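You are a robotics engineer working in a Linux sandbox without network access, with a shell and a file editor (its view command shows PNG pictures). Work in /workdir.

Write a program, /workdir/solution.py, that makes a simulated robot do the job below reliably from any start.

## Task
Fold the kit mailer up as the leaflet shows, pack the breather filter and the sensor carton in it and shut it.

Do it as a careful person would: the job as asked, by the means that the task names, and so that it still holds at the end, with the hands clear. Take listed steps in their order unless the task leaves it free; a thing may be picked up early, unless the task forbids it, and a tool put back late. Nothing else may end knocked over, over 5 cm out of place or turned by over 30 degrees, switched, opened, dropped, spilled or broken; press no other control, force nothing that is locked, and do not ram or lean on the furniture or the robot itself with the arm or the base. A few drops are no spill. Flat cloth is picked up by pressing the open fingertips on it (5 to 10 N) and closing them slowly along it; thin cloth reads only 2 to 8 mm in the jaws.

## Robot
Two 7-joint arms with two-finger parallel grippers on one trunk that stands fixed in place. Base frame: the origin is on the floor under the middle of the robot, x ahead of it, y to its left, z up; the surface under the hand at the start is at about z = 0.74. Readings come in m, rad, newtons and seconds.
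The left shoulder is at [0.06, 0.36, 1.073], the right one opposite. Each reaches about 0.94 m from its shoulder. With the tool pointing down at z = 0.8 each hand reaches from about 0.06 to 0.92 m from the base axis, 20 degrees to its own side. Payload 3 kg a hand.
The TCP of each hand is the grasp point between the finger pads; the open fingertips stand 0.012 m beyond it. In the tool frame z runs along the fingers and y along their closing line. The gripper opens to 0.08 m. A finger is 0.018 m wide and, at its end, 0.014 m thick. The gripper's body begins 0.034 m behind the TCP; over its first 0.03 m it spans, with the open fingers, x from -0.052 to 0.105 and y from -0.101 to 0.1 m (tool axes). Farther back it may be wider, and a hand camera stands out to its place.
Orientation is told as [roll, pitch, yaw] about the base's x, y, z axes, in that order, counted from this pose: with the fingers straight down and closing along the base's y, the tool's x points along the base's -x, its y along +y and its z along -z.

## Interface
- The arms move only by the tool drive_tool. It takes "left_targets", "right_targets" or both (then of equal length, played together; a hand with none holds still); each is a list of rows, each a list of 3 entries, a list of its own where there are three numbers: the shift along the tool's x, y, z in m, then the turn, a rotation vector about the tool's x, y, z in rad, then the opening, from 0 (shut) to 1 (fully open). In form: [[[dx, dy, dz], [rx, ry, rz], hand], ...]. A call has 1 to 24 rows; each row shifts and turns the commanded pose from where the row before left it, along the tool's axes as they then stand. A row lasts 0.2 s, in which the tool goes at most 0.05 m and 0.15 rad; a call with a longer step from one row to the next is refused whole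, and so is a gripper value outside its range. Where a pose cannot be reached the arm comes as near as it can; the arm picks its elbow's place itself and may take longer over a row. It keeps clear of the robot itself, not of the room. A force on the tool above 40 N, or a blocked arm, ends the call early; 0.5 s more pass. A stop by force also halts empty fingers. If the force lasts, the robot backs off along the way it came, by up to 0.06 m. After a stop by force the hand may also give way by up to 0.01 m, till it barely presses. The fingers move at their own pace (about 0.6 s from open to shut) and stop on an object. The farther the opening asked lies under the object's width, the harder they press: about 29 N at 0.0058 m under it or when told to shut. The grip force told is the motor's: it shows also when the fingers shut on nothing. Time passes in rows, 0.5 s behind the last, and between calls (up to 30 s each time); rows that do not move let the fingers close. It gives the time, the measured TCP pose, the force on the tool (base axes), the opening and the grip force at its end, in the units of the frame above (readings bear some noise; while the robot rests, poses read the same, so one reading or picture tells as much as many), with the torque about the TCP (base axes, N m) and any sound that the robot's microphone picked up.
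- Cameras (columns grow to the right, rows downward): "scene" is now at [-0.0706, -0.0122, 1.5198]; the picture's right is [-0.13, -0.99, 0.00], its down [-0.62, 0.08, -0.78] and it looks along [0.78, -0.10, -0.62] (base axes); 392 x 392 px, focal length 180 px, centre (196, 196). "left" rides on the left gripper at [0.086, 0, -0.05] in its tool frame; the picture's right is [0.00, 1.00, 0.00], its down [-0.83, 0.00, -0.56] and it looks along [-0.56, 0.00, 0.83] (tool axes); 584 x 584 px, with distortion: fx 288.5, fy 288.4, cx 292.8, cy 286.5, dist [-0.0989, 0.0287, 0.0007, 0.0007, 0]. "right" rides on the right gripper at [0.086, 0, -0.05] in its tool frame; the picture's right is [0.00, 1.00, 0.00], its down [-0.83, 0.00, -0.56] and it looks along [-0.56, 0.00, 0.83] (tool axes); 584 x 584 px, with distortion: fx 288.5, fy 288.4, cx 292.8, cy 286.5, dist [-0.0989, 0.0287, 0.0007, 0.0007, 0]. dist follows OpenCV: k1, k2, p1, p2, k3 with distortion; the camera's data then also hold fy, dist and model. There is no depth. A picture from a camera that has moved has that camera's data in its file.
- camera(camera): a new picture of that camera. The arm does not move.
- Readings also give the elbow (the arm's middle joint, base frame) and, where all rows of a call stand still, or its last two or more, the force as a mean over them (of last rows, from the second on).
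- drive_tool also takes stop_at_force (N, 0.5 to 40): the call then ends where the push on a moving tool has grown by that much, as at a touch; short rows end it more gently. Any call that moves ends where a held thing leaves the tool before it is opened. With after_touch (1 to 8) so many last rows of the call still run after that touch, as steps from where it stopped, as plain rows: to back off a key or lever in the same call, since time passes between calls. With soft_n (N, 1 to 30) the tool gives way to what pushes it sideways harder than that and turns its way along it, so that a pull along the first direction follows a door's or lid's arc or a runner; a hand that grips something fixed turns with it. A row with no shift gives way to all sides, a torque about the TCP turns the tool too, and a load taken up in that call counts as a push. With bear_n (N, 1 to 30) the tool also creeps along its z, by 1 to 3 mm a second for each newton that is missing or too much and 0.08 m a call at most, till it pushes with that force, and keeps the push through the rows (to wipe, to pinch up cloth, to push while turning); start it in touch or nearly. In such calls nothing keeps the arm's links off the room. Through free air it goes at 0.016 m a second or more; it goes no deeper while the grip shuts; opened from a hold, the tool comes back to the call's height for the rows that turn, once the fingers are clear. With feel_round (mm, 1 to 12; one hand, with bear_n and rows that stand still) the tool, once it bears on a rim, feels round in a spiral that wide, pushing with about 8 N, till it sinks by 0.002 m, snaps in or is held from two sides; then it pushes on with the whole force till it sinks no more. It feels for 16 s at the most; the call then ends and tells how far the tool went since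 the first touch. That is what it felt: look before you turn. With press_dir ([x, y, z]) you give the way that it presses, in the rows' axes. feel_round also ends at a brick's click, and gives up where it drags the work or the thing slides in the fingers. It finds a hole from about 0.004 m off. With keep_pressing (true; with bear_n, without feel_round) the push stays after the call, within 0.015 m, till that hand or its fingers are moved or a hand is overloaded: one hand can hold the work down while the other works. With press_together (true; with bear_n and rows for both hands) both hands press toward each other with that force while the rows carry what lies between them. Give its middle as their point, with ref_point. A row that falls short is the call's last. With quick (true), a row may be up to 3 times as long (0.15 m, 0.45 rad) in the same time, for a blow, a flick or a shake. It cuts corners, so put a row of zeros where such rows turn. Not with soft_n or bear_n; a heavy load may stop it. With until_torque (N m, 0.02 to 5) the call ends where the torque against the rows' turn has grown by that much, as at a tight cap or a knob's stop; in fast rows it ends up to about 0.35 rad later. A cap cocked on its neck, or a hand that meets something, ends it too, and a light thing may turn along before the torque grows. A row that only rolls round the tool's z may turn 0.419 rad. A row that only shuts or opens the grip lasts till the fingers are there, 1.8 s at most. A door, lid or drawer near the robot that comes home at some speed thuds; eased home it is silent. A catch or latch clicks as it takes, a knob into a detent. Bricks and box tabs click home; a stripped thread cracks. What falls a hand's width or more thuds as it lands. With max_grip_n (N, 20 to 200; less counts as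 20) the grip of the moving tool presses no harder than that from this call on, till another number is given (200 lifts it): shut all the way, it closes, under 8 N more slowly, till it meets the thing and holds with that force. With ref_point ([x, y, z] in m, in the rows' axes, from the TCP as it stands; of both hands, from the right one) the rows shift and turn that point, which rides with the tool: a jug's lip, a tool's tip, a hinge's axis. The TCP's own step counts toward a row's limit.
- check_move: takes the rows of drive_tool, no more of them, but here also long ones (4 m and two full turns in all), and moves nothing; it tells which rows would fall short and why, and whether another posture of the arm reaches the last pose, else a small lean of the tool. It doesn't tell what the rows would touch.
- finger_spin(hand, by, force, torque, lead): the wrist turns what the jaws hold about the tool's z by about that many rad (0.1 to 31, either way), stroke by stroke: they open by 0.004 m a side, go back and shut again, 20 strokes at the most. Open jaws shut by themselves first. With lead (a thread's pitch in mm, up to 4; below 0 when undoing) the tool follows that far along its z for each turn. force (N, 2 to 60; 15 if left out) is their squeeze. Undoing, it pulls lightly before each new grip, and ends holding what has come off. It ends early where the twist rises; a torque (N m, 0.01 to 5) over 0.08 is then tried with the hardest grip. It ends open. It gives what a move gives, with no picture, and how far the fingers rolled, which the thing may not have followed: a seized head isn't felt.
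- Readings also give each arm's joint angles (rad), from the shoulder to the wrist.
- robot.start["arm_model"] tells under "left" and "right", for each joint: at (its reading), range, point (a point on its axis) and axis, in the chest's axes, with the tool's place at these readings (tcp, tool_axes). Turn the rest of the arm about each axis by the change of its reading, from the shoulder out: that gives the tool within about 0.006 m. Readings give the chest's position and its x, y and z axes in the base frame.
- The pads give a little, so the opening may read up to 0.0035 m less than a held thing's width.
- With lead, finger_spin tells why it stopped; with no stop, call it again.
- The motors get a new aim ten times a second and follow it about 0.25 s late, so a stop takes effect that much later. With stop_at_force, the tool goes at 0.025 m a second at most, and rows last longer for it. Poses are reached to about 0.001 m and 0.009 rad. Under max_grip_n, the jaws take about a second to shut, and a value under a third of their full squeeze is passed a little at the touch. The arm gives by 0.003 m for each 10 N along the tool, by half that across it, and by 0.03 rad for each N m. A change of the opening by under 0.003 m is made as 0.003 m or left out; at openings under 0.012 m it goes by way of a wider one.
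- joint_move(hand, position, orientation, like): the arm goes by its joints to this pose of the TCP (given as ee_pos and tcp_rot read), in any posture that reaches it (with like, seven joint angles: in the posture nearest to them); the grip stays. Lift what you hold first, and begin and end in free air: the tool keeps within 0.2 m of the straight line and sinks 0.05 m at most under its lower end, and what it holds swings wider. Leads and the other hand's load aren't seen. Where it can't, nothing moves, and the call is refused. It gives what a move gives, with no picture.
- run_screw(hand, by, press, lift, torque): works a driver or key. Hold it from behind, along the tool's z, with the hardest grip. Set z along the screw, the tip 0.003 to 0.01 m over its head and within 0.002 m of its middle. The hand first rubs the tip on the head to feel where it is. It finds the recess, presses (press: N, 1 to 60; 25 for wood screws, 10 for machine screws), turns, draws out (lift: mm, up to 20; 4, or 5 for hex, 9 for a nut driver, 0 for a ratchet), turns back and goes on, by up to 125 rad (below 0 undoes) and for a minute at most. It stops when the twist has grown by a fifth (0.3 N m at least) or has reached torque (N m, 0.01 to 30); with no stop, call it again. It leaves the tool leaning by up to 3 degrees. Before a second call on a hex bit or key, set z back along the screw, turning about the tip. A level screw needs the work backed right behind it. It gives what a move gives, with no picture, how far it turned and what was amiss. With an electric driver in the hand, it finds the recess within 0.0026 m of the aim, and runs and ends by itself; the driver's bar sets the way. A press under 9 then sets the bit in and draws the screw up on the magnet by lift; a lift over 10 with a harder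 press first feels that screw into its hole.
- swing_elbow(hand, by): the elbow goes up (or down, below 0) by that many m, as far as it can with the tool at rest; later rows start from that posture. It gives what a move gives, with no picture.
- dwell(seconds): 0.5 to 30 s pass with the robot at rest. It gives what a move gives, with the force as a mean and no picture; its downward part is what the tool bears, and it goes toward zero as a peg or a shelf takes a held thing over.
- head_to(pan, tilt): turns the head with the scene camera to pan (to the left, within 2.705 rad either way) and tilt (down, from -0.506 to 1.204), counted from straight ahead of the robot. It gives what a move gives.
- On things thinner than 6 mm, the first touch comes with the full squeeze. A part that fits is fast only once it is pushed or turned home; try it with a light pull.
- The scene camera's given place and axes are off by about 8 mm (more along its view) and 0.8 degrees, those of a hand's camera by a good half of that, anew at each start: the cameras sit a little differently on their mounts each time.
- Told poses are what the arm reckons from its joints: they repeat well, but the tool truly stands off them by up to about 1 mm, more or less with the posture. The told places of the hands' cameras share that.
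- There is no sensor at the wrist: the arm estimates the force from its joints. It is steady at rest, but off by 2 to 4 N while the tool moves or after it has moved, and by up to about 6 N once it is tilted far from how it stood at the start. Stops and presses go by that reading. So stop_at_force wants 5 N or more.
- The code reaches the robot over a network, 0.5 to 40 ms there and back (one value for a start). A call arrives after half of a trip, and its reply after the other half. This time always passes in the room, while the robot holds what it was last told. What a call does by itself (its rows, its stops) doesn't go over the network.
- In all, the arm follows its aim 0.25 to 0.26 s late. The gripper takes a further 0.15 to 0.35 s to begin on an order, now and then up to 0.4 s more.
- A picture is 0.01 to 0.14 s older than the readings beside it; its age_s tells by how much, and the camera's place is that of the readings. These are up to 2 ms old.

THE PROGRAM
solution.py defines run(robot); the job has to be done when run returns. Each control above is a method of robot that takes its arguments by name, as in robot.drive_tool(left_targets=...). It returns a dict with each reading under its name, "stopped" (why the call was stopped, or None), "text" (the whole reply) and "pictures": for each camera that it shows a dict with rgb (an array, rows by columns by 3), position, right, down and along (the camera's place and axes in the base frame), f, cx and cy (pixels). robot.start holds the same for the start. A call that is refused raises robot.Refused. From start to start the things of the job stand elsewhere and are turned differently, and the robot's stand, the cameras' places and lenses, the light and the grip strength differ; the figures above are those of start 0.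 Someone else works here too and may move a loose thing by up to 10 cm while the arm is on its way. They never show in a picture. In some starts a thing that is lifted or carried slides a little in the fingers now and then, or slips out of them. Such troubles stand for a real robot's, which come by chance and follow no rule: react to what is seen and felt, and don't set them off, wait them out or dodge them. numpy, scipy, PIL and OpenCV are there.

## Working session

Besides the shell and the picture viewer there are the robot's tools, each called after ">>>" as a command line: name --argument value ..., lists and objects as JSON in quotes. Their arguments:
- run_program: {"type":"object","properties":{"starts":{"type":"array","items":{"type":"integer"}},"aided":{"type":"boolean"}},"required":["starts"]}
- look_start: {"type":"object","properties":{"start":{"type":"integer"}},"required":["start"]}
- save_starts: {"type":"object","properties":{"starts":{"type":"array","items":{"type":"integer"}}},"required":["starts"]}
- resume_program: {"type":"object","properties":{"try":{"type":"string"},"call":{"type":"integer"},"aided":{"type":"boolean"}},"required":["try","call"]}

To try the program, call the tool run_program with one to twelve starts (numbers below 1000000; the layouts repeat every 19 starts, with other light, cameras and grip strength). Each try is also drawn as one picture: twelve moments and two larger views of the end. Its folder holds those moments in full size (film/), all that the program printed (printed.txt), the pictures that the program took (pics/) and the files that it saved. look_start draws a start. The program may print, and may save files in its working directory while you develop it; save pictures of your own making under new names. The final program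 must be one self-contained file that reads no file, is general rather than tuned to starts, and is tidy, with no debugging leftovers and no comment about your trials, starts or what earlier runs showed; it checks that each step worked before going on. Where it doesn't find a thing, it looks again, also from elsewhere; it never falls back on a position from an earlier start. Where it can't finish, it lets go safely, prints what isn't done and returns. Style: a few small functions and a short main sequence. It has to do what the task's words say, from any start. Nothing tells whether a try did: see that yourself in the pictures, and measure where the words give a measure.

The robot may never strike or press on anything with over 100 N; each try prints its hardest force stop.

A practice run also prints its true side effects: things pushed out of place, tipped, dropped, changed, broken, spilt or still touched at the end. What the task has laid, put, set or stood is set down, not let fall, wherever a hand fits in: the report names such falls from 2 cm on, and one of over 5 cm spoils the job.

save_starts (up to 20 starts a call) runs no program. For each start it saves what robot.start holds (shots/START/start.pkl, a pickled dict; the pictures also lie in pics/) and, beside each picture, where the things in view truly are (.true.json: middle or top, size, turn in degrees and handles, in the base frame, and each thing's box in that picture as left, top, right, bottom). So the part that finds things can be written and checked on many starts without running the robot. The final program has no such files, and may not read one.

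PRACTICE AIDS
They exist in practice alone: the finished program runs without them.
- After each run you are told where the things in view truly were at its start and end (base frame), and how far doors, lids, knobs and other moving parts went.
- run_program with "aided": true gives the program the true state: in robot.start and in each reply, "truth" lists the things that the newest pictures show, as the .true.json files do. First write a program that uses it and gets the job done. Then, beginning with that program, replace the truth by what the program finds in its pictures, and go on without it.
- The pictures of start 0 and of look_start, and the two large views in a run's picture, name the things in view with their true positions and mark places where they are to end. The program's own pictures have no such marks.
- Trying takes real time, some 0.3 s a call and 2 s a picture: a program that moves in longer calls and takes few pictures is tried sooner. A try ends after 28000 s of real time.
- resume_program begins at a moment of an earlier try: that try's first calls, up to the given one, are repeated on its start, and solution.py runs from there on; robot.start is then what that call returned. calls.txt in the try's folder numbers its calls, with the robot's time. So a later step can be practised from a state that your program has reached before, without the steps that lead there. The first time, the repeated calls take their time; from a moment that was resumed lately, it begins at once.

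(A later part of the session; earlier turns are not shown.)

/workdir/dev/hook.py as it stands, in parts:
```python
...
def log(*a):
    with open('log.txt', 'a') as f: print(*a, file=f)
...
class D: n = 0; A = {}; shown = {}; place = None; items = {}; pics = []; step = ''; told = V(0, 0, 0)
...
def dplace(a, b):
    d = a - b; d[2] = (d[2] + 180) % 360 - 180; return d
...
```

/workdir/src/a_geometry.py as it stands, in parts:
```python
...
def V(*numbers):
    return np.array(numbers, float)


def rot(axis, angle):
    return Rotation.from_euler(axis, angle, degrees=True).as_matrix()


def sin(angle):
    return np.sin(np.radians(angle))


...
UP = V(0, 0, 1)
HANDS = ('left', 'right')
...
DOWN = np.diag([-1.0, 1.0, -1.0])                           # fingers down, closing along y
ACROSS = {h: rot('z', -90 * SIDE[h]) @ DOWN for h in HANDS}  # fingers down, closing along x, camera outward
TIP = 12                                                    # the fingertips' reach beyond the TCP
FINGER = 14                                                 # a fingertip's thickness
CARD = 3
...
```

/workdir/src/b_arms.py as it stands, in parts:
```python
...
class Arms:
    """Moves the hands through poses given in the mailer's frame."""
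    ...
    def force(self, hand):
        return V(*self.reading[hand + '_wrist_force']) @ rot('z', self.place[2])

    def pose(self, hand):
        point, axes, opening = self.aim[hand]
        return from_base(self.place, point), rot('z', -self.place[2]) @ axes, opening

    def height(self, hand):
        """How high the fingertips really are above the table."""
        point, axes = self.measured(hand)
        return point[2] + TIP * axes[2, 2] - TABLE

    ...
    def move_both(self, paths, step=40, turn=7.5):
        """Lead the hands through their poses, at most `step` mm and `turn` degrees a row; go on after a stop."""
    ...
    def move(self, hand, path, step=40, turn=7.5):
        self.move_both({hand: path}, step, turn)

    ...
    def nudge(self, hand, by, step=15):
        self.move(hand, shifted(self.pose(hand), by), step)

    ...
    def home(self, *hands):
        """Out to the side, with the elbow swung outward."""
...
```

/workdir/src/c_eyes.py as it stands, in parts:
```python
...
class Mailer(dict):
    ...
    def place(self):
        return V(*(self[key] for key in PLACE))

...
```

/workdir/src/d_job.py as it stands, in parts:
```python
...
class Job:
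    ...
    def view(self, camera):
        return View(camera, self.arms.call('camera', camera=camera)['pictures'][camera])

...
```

>>> run_program --starts '[7,13]' --aided true

```text
start 7: the program ran to its end; ended at 143 s after 78 calls; force stops 2, the hardest at 40 N; side effects: none; picture: runs/073_start7/film.png
truly, at the start (base frame, m): kit mailer middle [0.393, 0.014, 0.741], turned -118.0 degrees; breather filter middle [0.605, 0.224, 0.76], turned -116.0 degrees; kit mailer inside top [0.396, 0.012, 0.743], turned -118.0 degrees; sensor carton middle [0.591, -0.316, 0.754], turned -40.0 degrees; kit mailer tuck flap middle [0.645, -0.123, 0.741], turned to -0.0 degrees (shut 90.0, open 0.0); kit mailer right lid wing middle [0.508, -0.185, 0.741], turned to 0.0 degrees (shut 90.0, open 0.0); kit mailer left inner wall middle [0.492, 0.198, 0.741], turned to 0.0 degrees (shut 90.0, open 0.0); kit mailer left wall top middle [0.476, 0.168, 0.741], turned to 0.0 degrees (shut 90.0, open 0.0); kit mailer lid middle [0.564, -0.079, 0.741], turned to -0.0 degrees (shut 90.0, open 0.0); kit mailer left outer wall middle [0.459, 0.137, 0.741], turned to 0.0 degrees (shut 90.0, open 0.0); kit mailer left back ear middle [0.542, 0.087, 0.741], turned to 0.0 degrees (shut 90.0, open 0.0); kit mailer left front ear middle [0.372, 0.179, 0.741], turned to -0.0 degrees (shut 90.0, open 0.0); kit mailer right back ear middle [0.413, -0.151, 0.741], turned to 0.0 degrees (shut 90.0, open 0.0); kit mailer back wall middle [0.479, -0.033, 0.741], turned to -0.0 degrees (shut 90.0, open 0.0); kit mailer left lid wing middle [0.622, 0.027, 0.741], turned to 0.0 degrees (shut 90.0, open 0.0); leaflet middle [0.844, 0.006, 0.873], turned -89.0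 degrees
truly, at the end (base frame, m): kit mailer middle [0.361, 0.028, 0.742], turned -90.0 degrees; breather filter middle [0.591, 0.43, 0.76], turned -116.0 degrees; kit mailer inside top [0.365, 0.028, 0.743], turned -90.0 degrees; sensor carton middle [0.591, -0.43, 0.754], turned 0.0 degrees; kit mailer front wall middle [0.29, 0.028, 0.772], turned to 81.8 degrees (shut 90.0, open 0.0); kit mailer left front ear middle [0.285, 0.162, 0.771], turned to -10.4 degrees (shut 90.0, open 0.0); kit mailer left outer wall middle [0.361, 0.168, 0.742], turned to 0.0 degrees (shut 90.0, open 0.0); kit mailer left wall top middle [0.361, 0.203, 0.742], turned to 0.0 degrees (shut 90.0, open 0.0); kit mailer left inner wall middle [0.36, 0.237, 0.742], turned to 0.0 degrees (shut 90.0, open 0.0); kit mailer back wall middle [0.459, 0.029, 0.742], turned to -0.0 degrees (shut 90.0, open 0.0); kit mailer left back ear middle [0.457, 0.163, 0.742], turned to 0.0 degrees (shut 90.0, open 0.0); kit mailer right front ear middle [0.285, -0.106, 0.771], turned to -11.6 degrees (shut 90.0, open 0.0); kit mailer right outer wall middle [0.362, -0.112, 0.742], turned to 0.0 degrees (shut 90.0, open 0.0); kit mailer right wall top middle [0.362, -0.147, 0.742], turned to -0.0 degrees (shut 90.0, open 0.0); kit mailer right back ear middle [0.458, -0.106, 0.742], turned to 0.0 degrees (shut 90.0, open 0.0); kit mailer lid middle [0.556, 0.029, 0.742], turned to 0.1 degrees (shut 90.0, open 0.0)
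truly, parts that move: kit mailer tuck flap turns from 90 (shut) to 0 (open) degrees: -0 at the start, -0 to -0 on the way, 0 at the end; kit mailer right lid wing turns from 90 (shut) to 0 (open) degrees: 0 at the start, 0 to 0 on the way, 0 at the end; kit mailer left inner wall turns from 90 (shut) to 0 (open) degrees: 0 at the start, 0 to 0 on the way, 0 at the end; kit mailer left wall top turns from 90 (shut) to 0 (open) degrees: 0 at the start, 0 to 0 on the way, 0 at the end; kit mailer lid turns from 90 (shut) to 0 (open) degrees: -0 at the start, -0 to 0.2 on the way, 0.1 at the end; kit mailer left outer wall turns from 90 (shut) to 0 (open) degrees: 0 at the start, 0 to 0 on the way, 0 at the end; kit mailer left back ear turns from 90 (shut) to 0 (open) degrees: 0 at the start, 0 to 0 on the way, 0 at the end; kit mailer left front ear turns from 90 (shut) to 0 (open) degrees: -0 at the start, -25.6 to -0 on the way, -10.4 at the end
lay the blank square: a hand did not get to its place

start 13: the program ran to its end; ended at 220 s after 115 calls; force stops 1, the hardest at 40 N; side effects: none; picture: runs/073_start13/film.png
truly, at the start (base frame, m): kit mailer middle [0.535, 0.051, 0.741], turned -60.0 degrees; breather filter middle [0.862, 0.405, 0.76], turned -38.0 degrees; kit mailer inside top [0.539, 0.053, 0.743], turned -60.0 degrees; sensor carton middle [0.811, -0.165, 0.754], turned -27.0 degrees
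truly, at the end (base frame, m): kit mailer middle [0.426, 0.076, 0.743], turned -89.0 degrees; breather filter middle [0.591, 0.43, 0.76], turned -38.0 degrees; kit mailer inside top [0.43, 0.076, 0.744], turned -89.0 degrees; sensor carton middle [0.593, -0.43, 0.754], turned 1.0 degrees; kit mailer right front ear middle [0.351, -0.059, 0.772], turned to -9.7 degrees (shut 90.0, open 0.0); kit mailer left front ear middle [0.347, 0.21, 0.772], turned to -11.1 degrees (shut 90.0, open 0.0); kit mailer left wall top middle [0.424, 0.251, 0.742], turned to -0.1 degrees (shut 90.0, open 0.0); kit mailer right wall top middle [0.427, -0.098, 0.742], turned to 0.4 degrees (shut 90.0, open 0.0); kit mailer left inner wall middle [0.423, 0.286, 0.742], turned to -0.1 degrees (shut 90.0, open 0.0); kit mailer right inner wall middle [0.428, -0.133, 0.742], turned to 0.5 degrees (shut 90.0, open 0.0); kit mailer left outer wall middle [0.424, 0.216, 0.742], turned to -0.4 degrees (shut 90.0, open 0.0); kit mailer right outer wall middle [0.427, -0.064, 0.742], turned to -0.9 degrees (shut 90.0, open 0.0); kit mailer left back ear middle [0.521, 0.212, 0.742], turned to 0.2 degrees (shut 90.0, open 0.0); kit mailer right back ear middle [0.524, -0.057, 0.743], turned to 1.0 degrees (shut 90.0, open 0.0); kit mailer front wall middle [0.354, 0.076, 0.774], turned to 81.4 degrees (shut 90.0, open 0.0); kit mailer left lid wing middle [0.62, 0.199, 0.748], turned to 0.1 degrees (shut 90.0, open 0.0)
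truly, parts that move: kit mailer left back ear turns from 90 (shut) to 0 (open) degrees: 0 at the start, 0 to 0.3 on the way, 0.2 at the end; kit mailer left inner wall turns from 90 (shut) to 0 (open) degrees: 0 at the start, -0.1 to 0 on the way, -0.1 at the end; kit mailer left lid wing turns from 90 (shut) to 0 (open) degrees: 0 at the start, 0 to 0.2 on the way, 0.1 at the end; kit mailer left outer wall turns from 90 (shut) to 0 (open) degrees: 0 at the start, -0.5 to 0.2 on the way, -0.4 at the end; kit mailer right front ear turns from 90 (shut) to 0 (open) degrees: -0 at the start, -24.3 to -0 on the way, -9.7 at the end; kit mailer right inner wall turns from 90 (shut) to 0 (open) degrees: 0 at the start, 0 to 0.9 on the way, 0.5 at the end; kit mailer lid turns from 90 (shut) to 0 (open) degrees: -0 at the start, -0 to 6.4 on the way, 6.4 at the end; kit mailer left front ear turns from 90 (shut) to 0 (open) degrees: -0 at the start, -27.5 to -0 on the way, -11.1 at the end
raise the back wall: the back crease stands at 3 degrees
```

```bash
cd /workdir && ./lg 2 170 | grep -v " items \|press_on\|home:\|views_from"
```

```text
runs/073_start13
== 0 find the blank call 0 t=0
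== 1 stand the carton aside call 11 t=18 edge 354 err [-0.3 -0.6 -0.2]
== 2 stand the filter aside call 22 t=44
== 3 raise the front wall call 33 t=63
  37 LOOK [535.1  49.7  30. ] err [-0.3 -0.9 -0.2] front=-0(0) n=698 1s
  50 ! prise_up:637 stopped in row 15 (left hand): the force on the tool passed its limit at 40 N (the readings are from after the stop); the commanded pose is now the me
  53 prise_up:639 front=53 r[-113.  -40.   52.] F[-10.  -1.   5.]
  54 raise_front:664 rfe=-21 lfe=-21 front=145 r[-39. -40.  28.] F[-10.  -0.  13.]
  56 raise_front:666 rfe=-10 lfe=-11 front=82 r[-102.  -40.   53.] F[ 0. -1. -4.]
  65 LOOK [535.3  51.5  30.6] err [ 0.1 -0.5 -0.2] front=82(81) n=633 1s
== 4 lay the blank square call 65 t=126
  68 take_hold:709 front=90 r[-68. -60.  42.] F[-0.  0. -0.]
  71 slide_to:739 @[427.8  76.4   0.5] r[-167.   58.   43.] F[ 1. -1. -1.]
  74 let_go:719 front=82 r[-68. -61.  42.] F[ 2.  1. -1.]
  83 LOOK [428.7  75.9  -0. ] err [ 0.4 -0.9 -0.2] lid=0(0) n=513 1s
== 5 raise the back wall call 83 t=153
  87 raise_back:685 l[250.  42. 200.] F[-1.  1.  1.] r[   1. -191.  150.] F[ 1. -2.  0.]
  94 prise_up:633 l[335. -49.   5.] F[ 0. -0.  1.]
  95 prise_up:635 l[336. -48.   1.] F[ 1. -1.  1.]
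  96 prise_up:637 @[425.3  77.    0.9] l[326. -44.   1.] F[11.  4.  0.]
  97 prise_up:638 l[326. -44.   6.] F[11.  4.  0.]
  98 prise_up:639 lid=6 l[231. -49. 188.] F[0. 0. 0.]
  99 raise_back:688 l[-38. -50. 197.] F[-1.  2.  2.]
  100 raise_back:689 l[ 34. -50.  55.] F[-2.  2.  2.]
  101 raise_back:690 l[ 26. -50.  27.] F[-1.  1.  2.]
  102 raise_back:691 l[ 21. -49.  15.] F[-1.  1.  1.]
  104 raise_back:693 l[ 42. -50.  46.] F[-2.  1.  2.]
  105 raise_back:694 l[169. -50. 286.] F[-1. -0.  0.]
  108 raise_back:696 r[   1. -191.  107.] F[ 2.  1. -1.]
  114 LOOK [426.   75.9   0.6] err [ 0.4 -0.6 -0.2] back=3(-1) lid=2(6) front=81(81) flap=3(1) n=495 2s
PRINT raise the back wall: the back crease stands at 3 degrees
  114 WITHDRAW
runs/073_start7
== 0 find the blank call 0 t=0
== 1 stand the carton aside call 11 t=18 edge 254 err [-0.1 -0.7  0.1]
== 2 stand the filter aside call 22 t=41
== 3 raise the front wall call 33 t=60
  37 LOOK [392.2  13.4 -28.4] err [-0.5 -0.5  0.1] front=-1(0) n=624 1s
  50 ! prise_up:637 stopped in row 6 (left hand): the force on the tool passed its limit at 40 N (the readings are from after the stop); the commanded pose is now the mea
  52 ! prise_up:638 stopped in row 2 (right hand): the force on the tool passed its limit at 40 N (the readings are from after the stop); the commanded pose is now the me
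  52 prise_up:638 @[394.4  11.6 -29.5] l[-141.   41.    1.] F[-2.  1.  2.]
  54 prise_up:639 front=54 l[-112.   39.   52.] F[-14.   4.   6.]
  55 raise_front:664 lfe=-22 front=146 rfe=-22 l[-39.  38.  28.] F[-9. -1. 18.]
  57 raise_front:666 lfe=-10 front=82 rfe=-12 l[-101.   39.   53.] F[-2. -0. -1.]
  66 LOOK [393.3  10.3 -29.3] err [-0.7 -1.  -0. ] front=82(82) n=581 1s
== 4 lay the blank square call 66 t=123
  69 take_hold:709 front=90 l[-66.  59.  43.] F[-3. -0.  1.]
  72 slide_to:739 @[360.4  28.    0.2] l[-124.   17.   45.] F[-3.  1.  0.]
  75 let_go:719 front=82 l[-65.  59.  43.] F[-1.  2.  0.]
  77 ! let_go:722 left hand out of reach, approached as far as the arm can: row 1 (row 1: the arm would meet the robot's body; short by 0.034 m and 0.0 rad)
PRINT lay the blank square: a hand did not get to its place
  77 WITHDRAW
```

```bash
cd /workdir && cat > dev/x2.py <<'EOF'
def trial(job):
    arms = job.arms; s = 1
    job.view('scene'); arms.home(*HANDS)
    stops = []
    c0 = Arms.call
    def call(self, control, **kw):
        r = c0(self, control, **kw)
        m = re.search(r'stopped in row \d+ \((\w)\w+ hand\).*? at (\d+) N', r['text'])
        if m: stops.append(m[1] + m[2])
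        return r
    Arms.call = call
    for tag, phi, lean, hp, opening in (('A', 0, 38, (25, -5), 80), ('B', 30, 35, (26, -8), 80), ('C', 30, 35, (26, -8), 56), ('D', 0, 38, (25, -50), 80)):
        leaning = rot('z', -phi) @ rot('y', lean) @ DOWN; axes = rot('x', -4) @ ACROSS['left']
        at = lambda gap, z: pose((-129.4 - gap, 42, z), axes, 0, (0, FINGER, TIP))
        out = []
        for k in range(8):
            job.view('scene'); arms.place = D.place.copy(); p0 = D.place.copy(); stops.clear()
            on_card = CARD + 9 * sin(lean)
            arms.move_both({'left': at(7, 40), 'right': pose((*hp, 40), leaning, opening)})
            arms.move('right', pose((*hp, on_card + 3), leaning), 8)
            free = arms.force('right')
            arms.move('right', pose((*hp, on_card - 1.5), leaning), 1)
            for _ in range(3):
                arms.nudge('right', np.clip((arms.force('right') - free - V(4, 0, 24)) * 0.34, -5, 5), 3)
            stops.append('|')
            arms.move('left', at(7, 3.5), 8); arms.move('left', at(7, 1.0), 1)
            arms.move('left', at(-7, 1.0), 1.5); z = arms.height('left'); stops.append('|')
            arms.move('left', at(-7, 7), 1.5); a = D.A.get('front')
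            arms.move('left', at(7, 7), 4)
            arms.nudge('right', 15 * UP, 4)
            out.append(f"{' '.join(stops)} z{z:.1f} a{a:.0f} d{dplace(D.place, p0)}")
        log('RESULT', tag, *out)
        arms.nudge('right', 40 * UP); arms.nudge('left', 40 * UP)
STEPS = STEPS[:3] + (('trial', trial),)
EOF
./mk2 from=065:3 extra=dev/x2.py
```

```text
resume at call 34
```

>>> resume_program --try "065_start0" --call 34 --aided true

```text
start 0: the program ran to its end; ended at 445 s after 321 calls; force stops 4, the hardest at 43 N; side effects: sk box is still touched; sk box front is still touched; picture: runs/074_start0/film.png
truly, at the start (base frame, m): kit mailer middle [0.53, 0.05, 0.741], turned -93.0 degrees; breather filter middle [0.686, 0.25, 0.76], turned 163.0 degrees; kit mailer inside top [0.534, 0.05, 0.743], turned -93.0 degrees; sensor carton middle [0.662, -0.178, 0.754], turned 0.0 degrees; kit mailer right back ear middle [0.62, -0.089, 0.741], turned to 0.0 degrees (shut 90.0, open 0.0); kit mailer right inner wall middle [0.519, -0.159, 0.741], turned to 0.0 degrees (shut 90.0, open 0.0); kit mailer right wall top middle [0.521, -0.124, 0.741], turned to 0.0 degrees (shut 90.0, open 0.0); kit mailer right lid wing middle [0.72, -0.08, 0.741], turned to 0.0 degrees (shut 90.0, open 0.0); kit mailer right outer wall middle [0.523, -0.09, 0.741], turned to 0.0 degrees (shut 90.0, open 0.0); kit mailer left front ear middle [0.44, 0.19, 0.741], turned to -0.0 degrees (shut 90.0, open 0.0); kit mailer left outer wall middle [0.537, 0.19, 0.741], turned to 0.0 degrees (shut 90.0, open 0.0); kit mailer left wall top middle [0.538, 0.225, 0.741], turned to 0.0 degrees (shut 90.0, open 0.0); kit mailer left inner wall middle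 [0.54, 0.259, 0.741], turned to 0.0 degrees (shut 90.0, open 0.0); kit mailer back wall middle [0.628, 0.045, 0.741], turned to -0.0 degrees (shut 90.0, open 0.0); kit mailer right front ear middle [0.426, -0.08, 0.741], turned to -0.0 degrees (shut 90.0, open 0.0); kit mailer lid middle [0.724, 0.041, 0.741], turned to -0.0 degrees (shut 90.0, open 0.0)
truly, at the end (base frame, m): kit mailer middle [0.501, 0.042, 0.741], turned -100.0 degrees; breather filter middle [0.587, 0.431, 0.76], turned 163.0 degrees; kit mailer inside top [0.505, 0.041, 0.743], turned -100.0 degrees; sensor carton middle [0.587, -0.43, 0.754], turned 0.0 degrees; kit mailer front wall middle [0.405, 0.058, 0.741], turned to -0.0 degrees (shut 90.0, open 0.0); kit mailer back wall middle [0.598, 0.025, 0.741], turned to -0.0 degrees (shut 90.0, open 0.0); kit mailer left front ear middle [0.428, 0.191, 0.742], turned to 0.0 degrees (shut 90.0, open 0.0); kit mailer right outer wall middle [0.478, -0.096, 0.742], turned to 0.0 degrees (shut 90.0, open 0.0); kit mailer right back ear middle [0.574, -0.107, 0.742], turned to 0.1 degrees (shut 90.0, open 0.0); kit mailer left outer wall middle [0.525, 0.18, 0.742], turned to 0.1 degrees (shut 90.0, open 0.0); kit mailer left back ear middle [0.619, 0.159, 0.742], turned to 0.0 degrees (shut 90.0, open 0.0); kit mailer lid middle [0.693, 0.009, 0.741], turned to 0.0 degrees (shut 90.0, open 0.0); kit mailer right front ear middle [0.383, -0.075, 0.742], turned to 0.0 degrees (shut 90.0, open 0.0); kit mailer left wall top middle [0.53, 0.214, 0.742], turned to -0.0 degrees (shut 90.0, open 0.0); kit mailer right inner wall middle [0.466, -0.165, 0.742], turned to -0.0 degrees (shut 90.0, open 0.0); kit mailer left lid wing middle [0.715, 0.128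, 0.742], turned to 0.0 degrees (shut 90.0, open 0.0)
truly, parts that move: kit mailer right back ear turns from 90 (shut) to 0 (open) degrees: 0 at the start, 0 to 0.1 on the way, 0.1 at the end; kit mailer right inner wall turns from 90 (shut) to 0 (open) degrees: 0 at the start, 0 to 0 on the way, -0 at the end; kit mailer right wall top turns from 90 (shut) to 0 (open) degrees: 0 at the start, 0 to 0 on the way, -0 at the end; kit mailer right lid wing turns from 90 (shut) to 0 (open) degrees: 0 at the start, 0 to 0 on the way, 0 at the end; kit mailer right outer wall turns from 90 (shut) to 0 (open) degrees: 0 at the start, 0 to 0 on the way, 0 at the end; kit mailer left front ear turns from 90 (shut) to 0 (open) degrees: -0 at the start, -0 to -0 on the way, 0 at the end; kit mailer left outer wall turns from 90 (shut) to 0 (open) degrees: 0 at the start, 0 to 0.1 on the way, 0.1 at the end; kit mailer left wall top turns from 90 (shut) to 0 (open) degrees: 0 at the start, 0 to 0 on the way, -0 at the end
trial: a hand did not get to its place
```

```bash
cd /workdir && ./lg 1 900 | grep "RESULT\|PRINT\|Error\|reach"
```

```text
RESULT A | | z1.3 a4 d[-2.2 -0.1 -0.1] | | z1.1 a5 d[-2.4 -1.  -0.2] | | z1.1 a4 d[-2.4 -0.8 -0.3] | | z0.9 a4 d[-1.8 -1.  -0.2] | | z1.0 a5 d[-1.8  0.8 -0.1] | | z1.0 a5 d[-1.6 -0.6 -0.2] | | z1.0 a5 d[-2.2 -1.2 -0.3] | r40 | z0.9 a5 d[-3.2  0.  -0. ]
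RESULT B | | z0.9 a5 d[-1.4 -0.6 -0.7] | | z1.0 a5 d[-1.6 -0.4 -0.3] | | z1.0 a5 d[-1.2 -0.2 -0.3] | | z0.9 a4 d[-1.8 -0.4 -0.2] | | z0.9 a4 d[-2.   0.  -0.6] | | z1.0 a5 d[-1.  -0.4  0.1] | | z1.0 a5 d[-2.   0.4 -0.5] | | z1.1 a5 d[-1.  -0.6 -0.1]
PRINT trial: a hand did not get to its place
```

```bash
cd /workdir && grep -n -B2 -A2 " ! " runs/074*/log.txt | cut -c1-200 | head -60; sed -n 1,22p runs/074*/log.txt | cut -c1-160
```

```text
22-  128 trial:1196 front=0 l[-150.   42.    7.] F[-0. -0. -0.]
23-  129 trial:1197 @[515.2  46.   -4.3] r[23. -8. 12.] F[1. 0. 0.]
24:  139 ! trial:1194 stopped in row 10 (right hand): the force on the tool passed its limit at 40 N (the readings are from after the stop); the commanded pose is now the m
25-  139 trial:1194 @[518.   46.   -4.6] l[-140.   43.    1.] F[ 1. -1. -1.]
26-  141 trial:1195 front=5 l[-139.   43.    6.] F[-8.  3. -2.]
--
65-  340 trial:1195 front=4 l[-140.   44.    6.] F[-9.  1. -1.]
66-  341 trial:1196 front=1 l[-150.   43.    7.] F[ 1. -1. -0.]
67:  352 ! trial:1194 stopped in row 4 (left hand): the force on the tool passed its limit at 40 N (the readings are from after the stop); the commanded pose is now the mea
68:  353 ! trial:1194 stopped in row 12 (right hand): the force on the tool passed its limit at 43 N (the readings are from after the stop); the commanded pose is now the m
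69-  353 trial:1194 @[499.6  42.   -9.4] l[-140.   43.    1.] F[ 0. -0. -0.] r[27. -7.  8.] F[-0. -1.  3.]
70:  354 ! trial:1194 stopped in row 12 (right hand): the force on the tool passed its limit at 41 N (the readings are from after the stop); the commanded pose is now the m
71-PRINT trial: a hand did not get to its place
72-  354 WITHDRAW
== 3 trial call 34 t=65
  36 home:251 @[529.6  49.9  -2.9] l[520. 400. 248.] F[ 0. -0.  0.] r[ 520. -399.  248.] F[-0.  1.  0.]
  49 trial:1195 front=4 @[531.6  50.2  -2.9] l[-140.   42.    6.] F[-9. -1. -0.]
  50 trial:1196 front=1 l[-150.   42.    7.] F[ 1. -2. -1.]
  51 trial:1197 @[527.4  49.8  -2.9] r[21. -7. 12.] F[ 0. -0. -1.]
  62 trial:1195 front=5 l[-140.   42.    6.] F[-11.   3.  -2.]
  63 trial:1196 front=1 l[-150.   42.    7.] F[ 1.  0. -1.]
  64 trial:1197 @[525.   48.8  -3.1] r[21. -7. 12.] F[-0. -1. -0.]
  75 trial:1195 front=4 l[-140.   42.    6.] F[-9.  2. -2.]
  76 trial:1196 front=1 l[-150.   42.    7.] F[ 0. -0. -1.]
  77 trial:1197 @[522.6  48.   -3.4] r[21. -7. 12.] F[ 2. -0.  0.]
  88 trial:1195 front=4 @[525.2  47.6  -3.7] l[-139.   42.    6.] F[-9.  1. -1.]
  89 trial:1196 front=1 l[-150.   42.    7.] F[ 1. -0.  0.]
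  90 trial:1197 @[520.8  47.   -3.6] r[22. -7. 12.] F[1. 0. 0.]
  100 trial:1194 @[523.2  47.2  -4. ] l[-140.   43.    1.] F[-10.   3.   2.]
  101 trial:1195 front=5 l[-139.   43.    6.] F[-10.   4.  -2.]
  102 trial:1196 front=0 l[-150.   42.    7.] F[ 1. -1. -0.]
  103 trial:1197 @[519.   47.8  -3.8] r[23. -6. 12.] F[ 1.  0. -1.]
  114 trial:1195 front=5 l[-140.   43.    6.] F[-8.  1. -2.]
  115 trial:1196 front=0 l[-150.   43.    7.] F[ 1. -1. -0.]
  127 trial:1195 front=5 l[-140.   43.    6.] F[-8.  3. -1.]
  128 trial:1196 front=0 l[-150.   42.    7.] F[-0. -0. -0.]
```

```bash
cd /workdir && ls && ls src dev && wc -l src/*.py dev/*.py && cat mk2 && cat lg
```

```text
dev
lg
mk
mk2
pics
runs
shots
solution.py
src
start0
dev:
base.py
e1.py
e10.py
e11.py
e12.py
e13.py
e14.py
e15.py
e16.py
e17.py
e18.py
e2.py
e3.py
e4.py
e5.py
e6.py
e7.py
e8.py
e9.py
geo.py
hook.py
kin.py
model.py
mont.py
off.py
steps.py
steps_062.py
steps_old.py
survey.py
tv.py
x1.py
x2.py

src:
a_geometry.py
b_arms.py
c_eyes.py
d_job.py
e_folding.py
f_main.py
   130 src/a_geometry.py
   125 src/b_arms.py
   170 src/c_eyes.py
   186 src/d_job.py
   372 src/e_folding.py
    62 src/f_main.py
   192 dev/base.py
    18 dev/e1.py
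    26 dev/e10.py
    20 dev/e11.py
    16 dev/e12.py
     9 dev/e13.py
     8 dev/e14.py
    11 dev/e15.py
    11 dev/e16.py
     5 dev/e17.py
     4 dev/e18.py
    37 dev/e2.py
    27 dev/e3.py
    12 dev/e4.py
    28 dev/e5.py
    14 dev/e6.py
    18 dev/e7.py
    16 dev/e8.py
    23 dev/e9.py
    35 dev/geo.py
   118 dev/hook.py
    24 dev/kin.py
    97 dev/model.py
    14 dev/mont.py
    11 dev/off.py
   297 dev/steps.py
   297 dev/steps_062.py
   110 dev/steps_old.py
    12 dev/survey.py
    26 dev/tv.py
    16 dev/x1.py
    34 dev/x2.py
  2631 total
#!/usr/bin/env python3
"""mk2 [final] [last=N] [retry] [from=RUN:step] [v=word,word]"""
import sys,glob,base64,pickle,ast
a=dict((x.split('=',1)+[True])[:2] for x in sys.argv[1:])
s=''.join(open(f).read() for f in sorted(glob.glob('/workdir/src/*.py')))
if 'final' not in a:
    state=None
    if 'from' in a:
        r,k=a['from'].split(':'); raw=open(glob.glob(f'/workdir/runs/{r}*/state{k}.pkl')[0],'rb').read(); state=base64.b64encode(raw).decode(); print('resume at call',pickle.loads(raw)['n'])
    s+=open('/workdir/dev/hook.py').read()+f"STATE={state!r}\nLAST={int(a.get('last',99))}\nRETRY={'retry' in a}\nVERBOSE=lambda step: any(w in step for w in {str(a.get('v','#')).split(',')!r})\n"
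    if 'extra' in a: s+=open(a['extra']).read()
ast.parse(s); open('/workdir/solution.py','w').write(s)
#!/bin/bash
cd /workdir; for D in $(ls -d runs/* | tail -${1:-1}); do echo $D; cat $D/log.txt | cut -c1-${2:-220}; grep -A12 Traceback $D/printed.txt; done
```

```bash
cd /workdir && cat src/a_geometry.py src/b_arms.py
```

```text
"""Fold the kit mailer, pack the filter and the carton in it and shut it.

Lengths are in mm and angles in degrees.  The steps are written in the mailer's own frame: its origin is
on the table under the middle of the floor panel, x leads toward the lid, y to the left and z up.
"""
import re

import cv2
import numpy as np
from scipy.optimize import least_squares
from scipy.spatial.transform import Rotation


class Failed(Exception):
    """A step did not work and could not be put right."""


# ---------------------------------------------------------------- geometry

def V(*numbers):
    return np.array(numbers, float)


def rot(axis, angle):
    return Rotation.from_euler(axis, angle, degrees=True).as_matrix()


def sin(angle):
    return np.sin(np.radians(angle))


def cos(angle):
    return np.cos(np.radians(angle))


def bearing(x, y):
    return np.degrees(np.arctan2(y, x))


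def blend(at, stations, *rows):
    """Each row's value between its stations."""
    return [np.interp(at, stations, row) for row in rows]


TABLE = 740.0
UP = V(0, 0, 1)
HANDS = ('left', 'right')
SIDE = {'left': 1, 'right': -1}
OTHER = {'left': 'right', 'right': 'left'}
DOWN = np.diag([-1.0, 1.0, -1.0])                           # fingers down, closing along y
ACROSS = {h: rot('z', -90 * SIDE[h]) @ DOWN for h in HANDS}  # fingers down, closing along x, camera outward
TIP = 12                                                    # the fingertips' reach beyond the TCP
FINGER = 14                                                 # a fingertip's thickness
CARD = 3
CREASE_X, EAR_Y, WALL_Y, WING_Y = 66.4, 105.0, 108.2, 97.0  # creases of the flat blank
LID_X, FLAP_X, END_X = 129.4, 259.0, 315.0


def blank_panels():
    """Each panel's parent, a point of its crease, the way it leads from there and its outline, lying flat."""
    def mirrored(*half):
        return list(half) + [(x, -y) for x, y in half[::-1]]

    panels = {
        'floor': (None, None, None, mirrored((-CREASE_X, WALL_Y), (CREASE_X, WALL_Y))),
        'front': ('floor', (-CREASE_X, 0), (-1, 0), mirrored((-CREASE_X, EAR_Y), (-LID_X, EAR_Y))),
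        'back': ('floor', (CREASE_X, 0), (1, 0), mirrored((CREASE_X, EAR_Y), (LID_X, EAR_Y))),
        'lid': ('back', (LID_X, 0), (1, 0), mirrored((LID_X, WING_Y), (FLAP_X, WING_Y))),
        'flap': ('lid', (FLAP_X, 0), (1, 0), mirrored((FLAP_X, 92), (296, 92), (310, 86), (END_X, 72))),
    }
    ear = [(68, EAR_Y), (68, 166), (111, 166), (125, 140), (127, EAR_Y)]
    for hand, s in SIDE.items():
        for name, parent, outline in (
                ('front ear', 'front', [(-x, y) for x, y in ear]),
                ('back ear', 'back', ear),
                ('outer', 'floor', [(-66, WALL_Y), (-66, 171.2), (66, 171.2), (66, WALL_Y)]),
                ('top', hand + ' outer', [(-66, 171.2), (-63, 178.2), (63, 178.2), (66, 171.2)]),
                ('inner', hand + ' top', [(-63, 178.2), (-60.5, 238), (60.5, 238), (63, 178.2)]),
                ('wing', 'lid', [(131, WING_Y), (137, 115), (157, 134), (185, 150), (233, 150), (251, WING_Y)])):
            panels[f'{hand} {name}'] = (parent, (0, s * outline[0][1]), (0, s), [(x, s * y) for x, y in outline])
    return panels


PANELS = blank_panels()


def folded(panel, points, angles):
    """Where points of a panel, given on the flat blank, are when the creases stand at these angles."""
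    points = np.array(points, float)
    while panel != 'floor':
        parent, crease, way, _ = PANELS[panel]
        if angles.get(panel):
            centre = V(*crease, CARD / 2)
            turn = Rotation.from_rotvec(V(way[1], -way[0], 0) * np.radians(angles[panel]))
            points = (points - centre) @ turn.as_matrix().T + centre
        panel = parent
    return points


def to_base(place, points):
    """From the frame of a mailer at place (x, y, turn) to the robot's base frame."""
    return np.asarray(points, float) @ rot('z', place[2]).T + V(place[0], place[1], TABLE)


def from_base(place, points):
    return (np.asarray(points, float) - V(place[0], place[1], TABLE)) @ rot('z', place[2])


def pose(point, axes, opening=None, at=(0, 0, TIP)):
    """The hand's pose with its own point `at` on `point`; with no opening given the fingers stay."""
    return V(*point) - axes @ V(*at), axes, opening


def shifted(old, by):
    return old[0] + V(*by), old[1], old[2]


def raised_to(height, old):
    """The pose lifted, if need be, till fingers, body and camera are that high above the table."""
    point, axes, opening = old
    parts = (((0, 0, 3), (9, opening / 2 + FINGER, 9)), ((0, 0, -20), (10, opening / 2 + 26, 14)),
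             ((0, 0, -73), (22, 102, 39)), ((90, 0, -68), (17, 13, 17)))
    lowest = point[2] + min(axes[2] @ centre - np.abs(axes[2]) @ size for centre, size in parts)
    return shifted(old, UP * max(0, height - lowest))


def arc(crease, way, radius, angle):
    """A point of a panel that has swung up from the table by that angle."""
    return V(*crease, CARD / 2) + radius * (V(*way, 0) * cos(angle) + UP * sin(angle))


# ---------------------------------------------------------------- arms

ELBOW_OUT = [-1.74, 0.85, 1.73, 2.41, -0.95, 1.15, -0.98]  # a posture that keeps the forearm off the lid


class Arms:
    """Moves the hands through poses given in the mailer's frame."""

    def __init__(self, robot):
        self.robot = robot
        self.reading = dict(robot.start)
        self.place = V(0, 0, 0)
        self.clicks = 0
        self.aim = {h: (*self.measured(h), min(self.width(h), 80)) for h in HANDS}

    def call(self, control, **arguments):
        reply = getattr(self.robot, control)(**arguments)
        self.reading.update(reply)
        self.clicks += sum(line.count('click') for line in reply['text'].splitlines() if line.startswith('heard'))
        return reply

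    def measured(self, hand):
        axes = Rotation.from_euler('xyz', self.reading[hand + '_tcp_rot']).as_matrix() @ DOWN
        return V(*self.reading[hand + '_ee_pos']) * 1e3, axes

    def width(self, hand):
        return self.reading[hand + '_gripper_width'] * 1e3

    def force(self, hand):
        return V(*self.reading[hand + '_wrist_force']) @ rot('z', self.place[2])

    def pose(self, hand):
        point, axes, opening = self.aim[hand]
        return from_base(self.place, point), rot('z', -self.place[2]) @ axes, opening

    def height(self, hand):
        """How high the fingertips really are above the table."""
        point, axes = self.measured(hand)
        return point[2] + TIP * axes[2, 2] - TABLE

    def settle(self, hand):
        """Count on from where the hand really is."""
        self.aim[hand] = (*self.measured(hand), self.aim[hand][2])

    def plan(self, paths, step, turn):
        """Rows for each hand, and for each row the number of the pose that it leads to."""
        rows, leads_to = {h: [] for h in paths}, []
        for number, poses in enumerate(zip(*paths.values())):
            legs = {}
            for hand, (point, axes, opening) in zip(paths, poses):
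                start, start_axes, held = self.aim[hand]
                self.aim[hand] = (point, axes, held if opening is None else opening)
                legs[hand] = (start_axes, point - start, Rotation.from_matrix(start_axes.T @ axes).as_rotvec())
            count = max(1, *(int(np.ceil(max(np.linalg.norm(shift) / step, np.degrees(np.linalg.norm(spin)) / turn) - 1e-6))
                             for _, shift, spin in legs.values()))
            for hand, (axes, shift, spin) in legs.items():
                for k in range(count):
                    now = axes @ Rotation.from_rotvec(spin * k / count).as_matrix()
                    rows[hand].append([(shift @ now / count / 1e3).tolist(), (spin / count).tolist(), self.aim[hand][2] / 80])
            leads_to += [number] * count
        return rows, leads_to

    def drive(self, paths, step, turn, **options):
        """Returns None, or the number of the pose on the way to which the robot stopped."""
        rows, leads_to = self.plan(paths, step, turn)
        for first in range(0, len(leads_to), 24):
            reply = self.call('drive_tool', **{h + '_targets': rows[h][first:first + 24] for h in paths}, **options)
            if reply['stopped']:
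                row = re.search(r'in row (\d+)', reply['text'])
                return leads_to[min(first + (int(row[1]) - 1 if row else 0), len(leads_to) - 1)]
        return None

    def in_base(self, path):
        return [(to_base(self.place, point), rot('z', self.place[2]) @ axes, opening)
                for point, axes, opening in (path if isinstance(path, list) else [path])]

    def move_both(self, paths, step=40, turn=7.5):
        """Lead the hands through their poses, at most `step` mm and `turn` degrees a row; go on after a stop."""
        paths = {hand: self.in_base(path) for hand, path in paths.items()}
        for _ in range(3):
            count = len(next(iter(paths.values())))
            stopped_at = self.drive(paths, step, turn)
            if stopped_at is None:
                if all(np.linalg.norm(self.measured(h)[0] - self.aim[h][0]) < 18 for h in paths):
                    return
                break
            paths = {h: paths[h][stopped_at:] if h in paths else [self.aim[h]] * (count - stopped_at) for h in HANDS}
            for hand in HANDS:
                self.settle(hand)
        raise Failed('a hand did not get to its place')

    def move(self, hand, path, step=40, turn=7.5):
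        self.move_both({hand: path}, step, turn)

    def attempt(self, hand, path, step=40, **options):
        """Like move, but a stop (a touch, or a thing that slips out) ends it; tells whether it went through."""
        if self.drive({hand: self.in_base(path)}, step, 7.5, **options) is None:
            return True
        self.settle(hand)
        return False

    def nudge(self, hand, by, step=15):
        self.move(hand, shifted(self.pose(hand), by), step)

    def grip(self, hand, opening, **options):
        self.attempt(hand, (*self.pose(hand)[:2], opening), **options)

    def pinch(self, hand, layers=1):
        """Shut the jaws and make sure that so many layers of card lie between them."""
        self.grip(hand, 0)
        if abs(self.width(hand) - layers * CARD) > 1.8:
            raise Failed('the jaws missed the card')

    def wait(self, seconds):
        self.call('dwell', seconds=seconds)

    def home(self, *hands):
        """Out to the side, with the elbow swung outward."""
        points = {hand: V(520, 400 * SIDE[hand], TABLE + 260) for hand in hands}
        self.drive({hand: [(points[hand], self.aim[hand][1], None)] for hand in hands}, 45, 8)
        for hand in hands:
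            self.call('joint_move', hand=hand, position=(points[hand] / 1e3).tolist(), like=ELBOW_OUT,
                      orientation=Rotation.from_matrix(ACROSS[hand] @ DOWN.T).as_euler('xyz').tolist())
            self.settle(hand)
```

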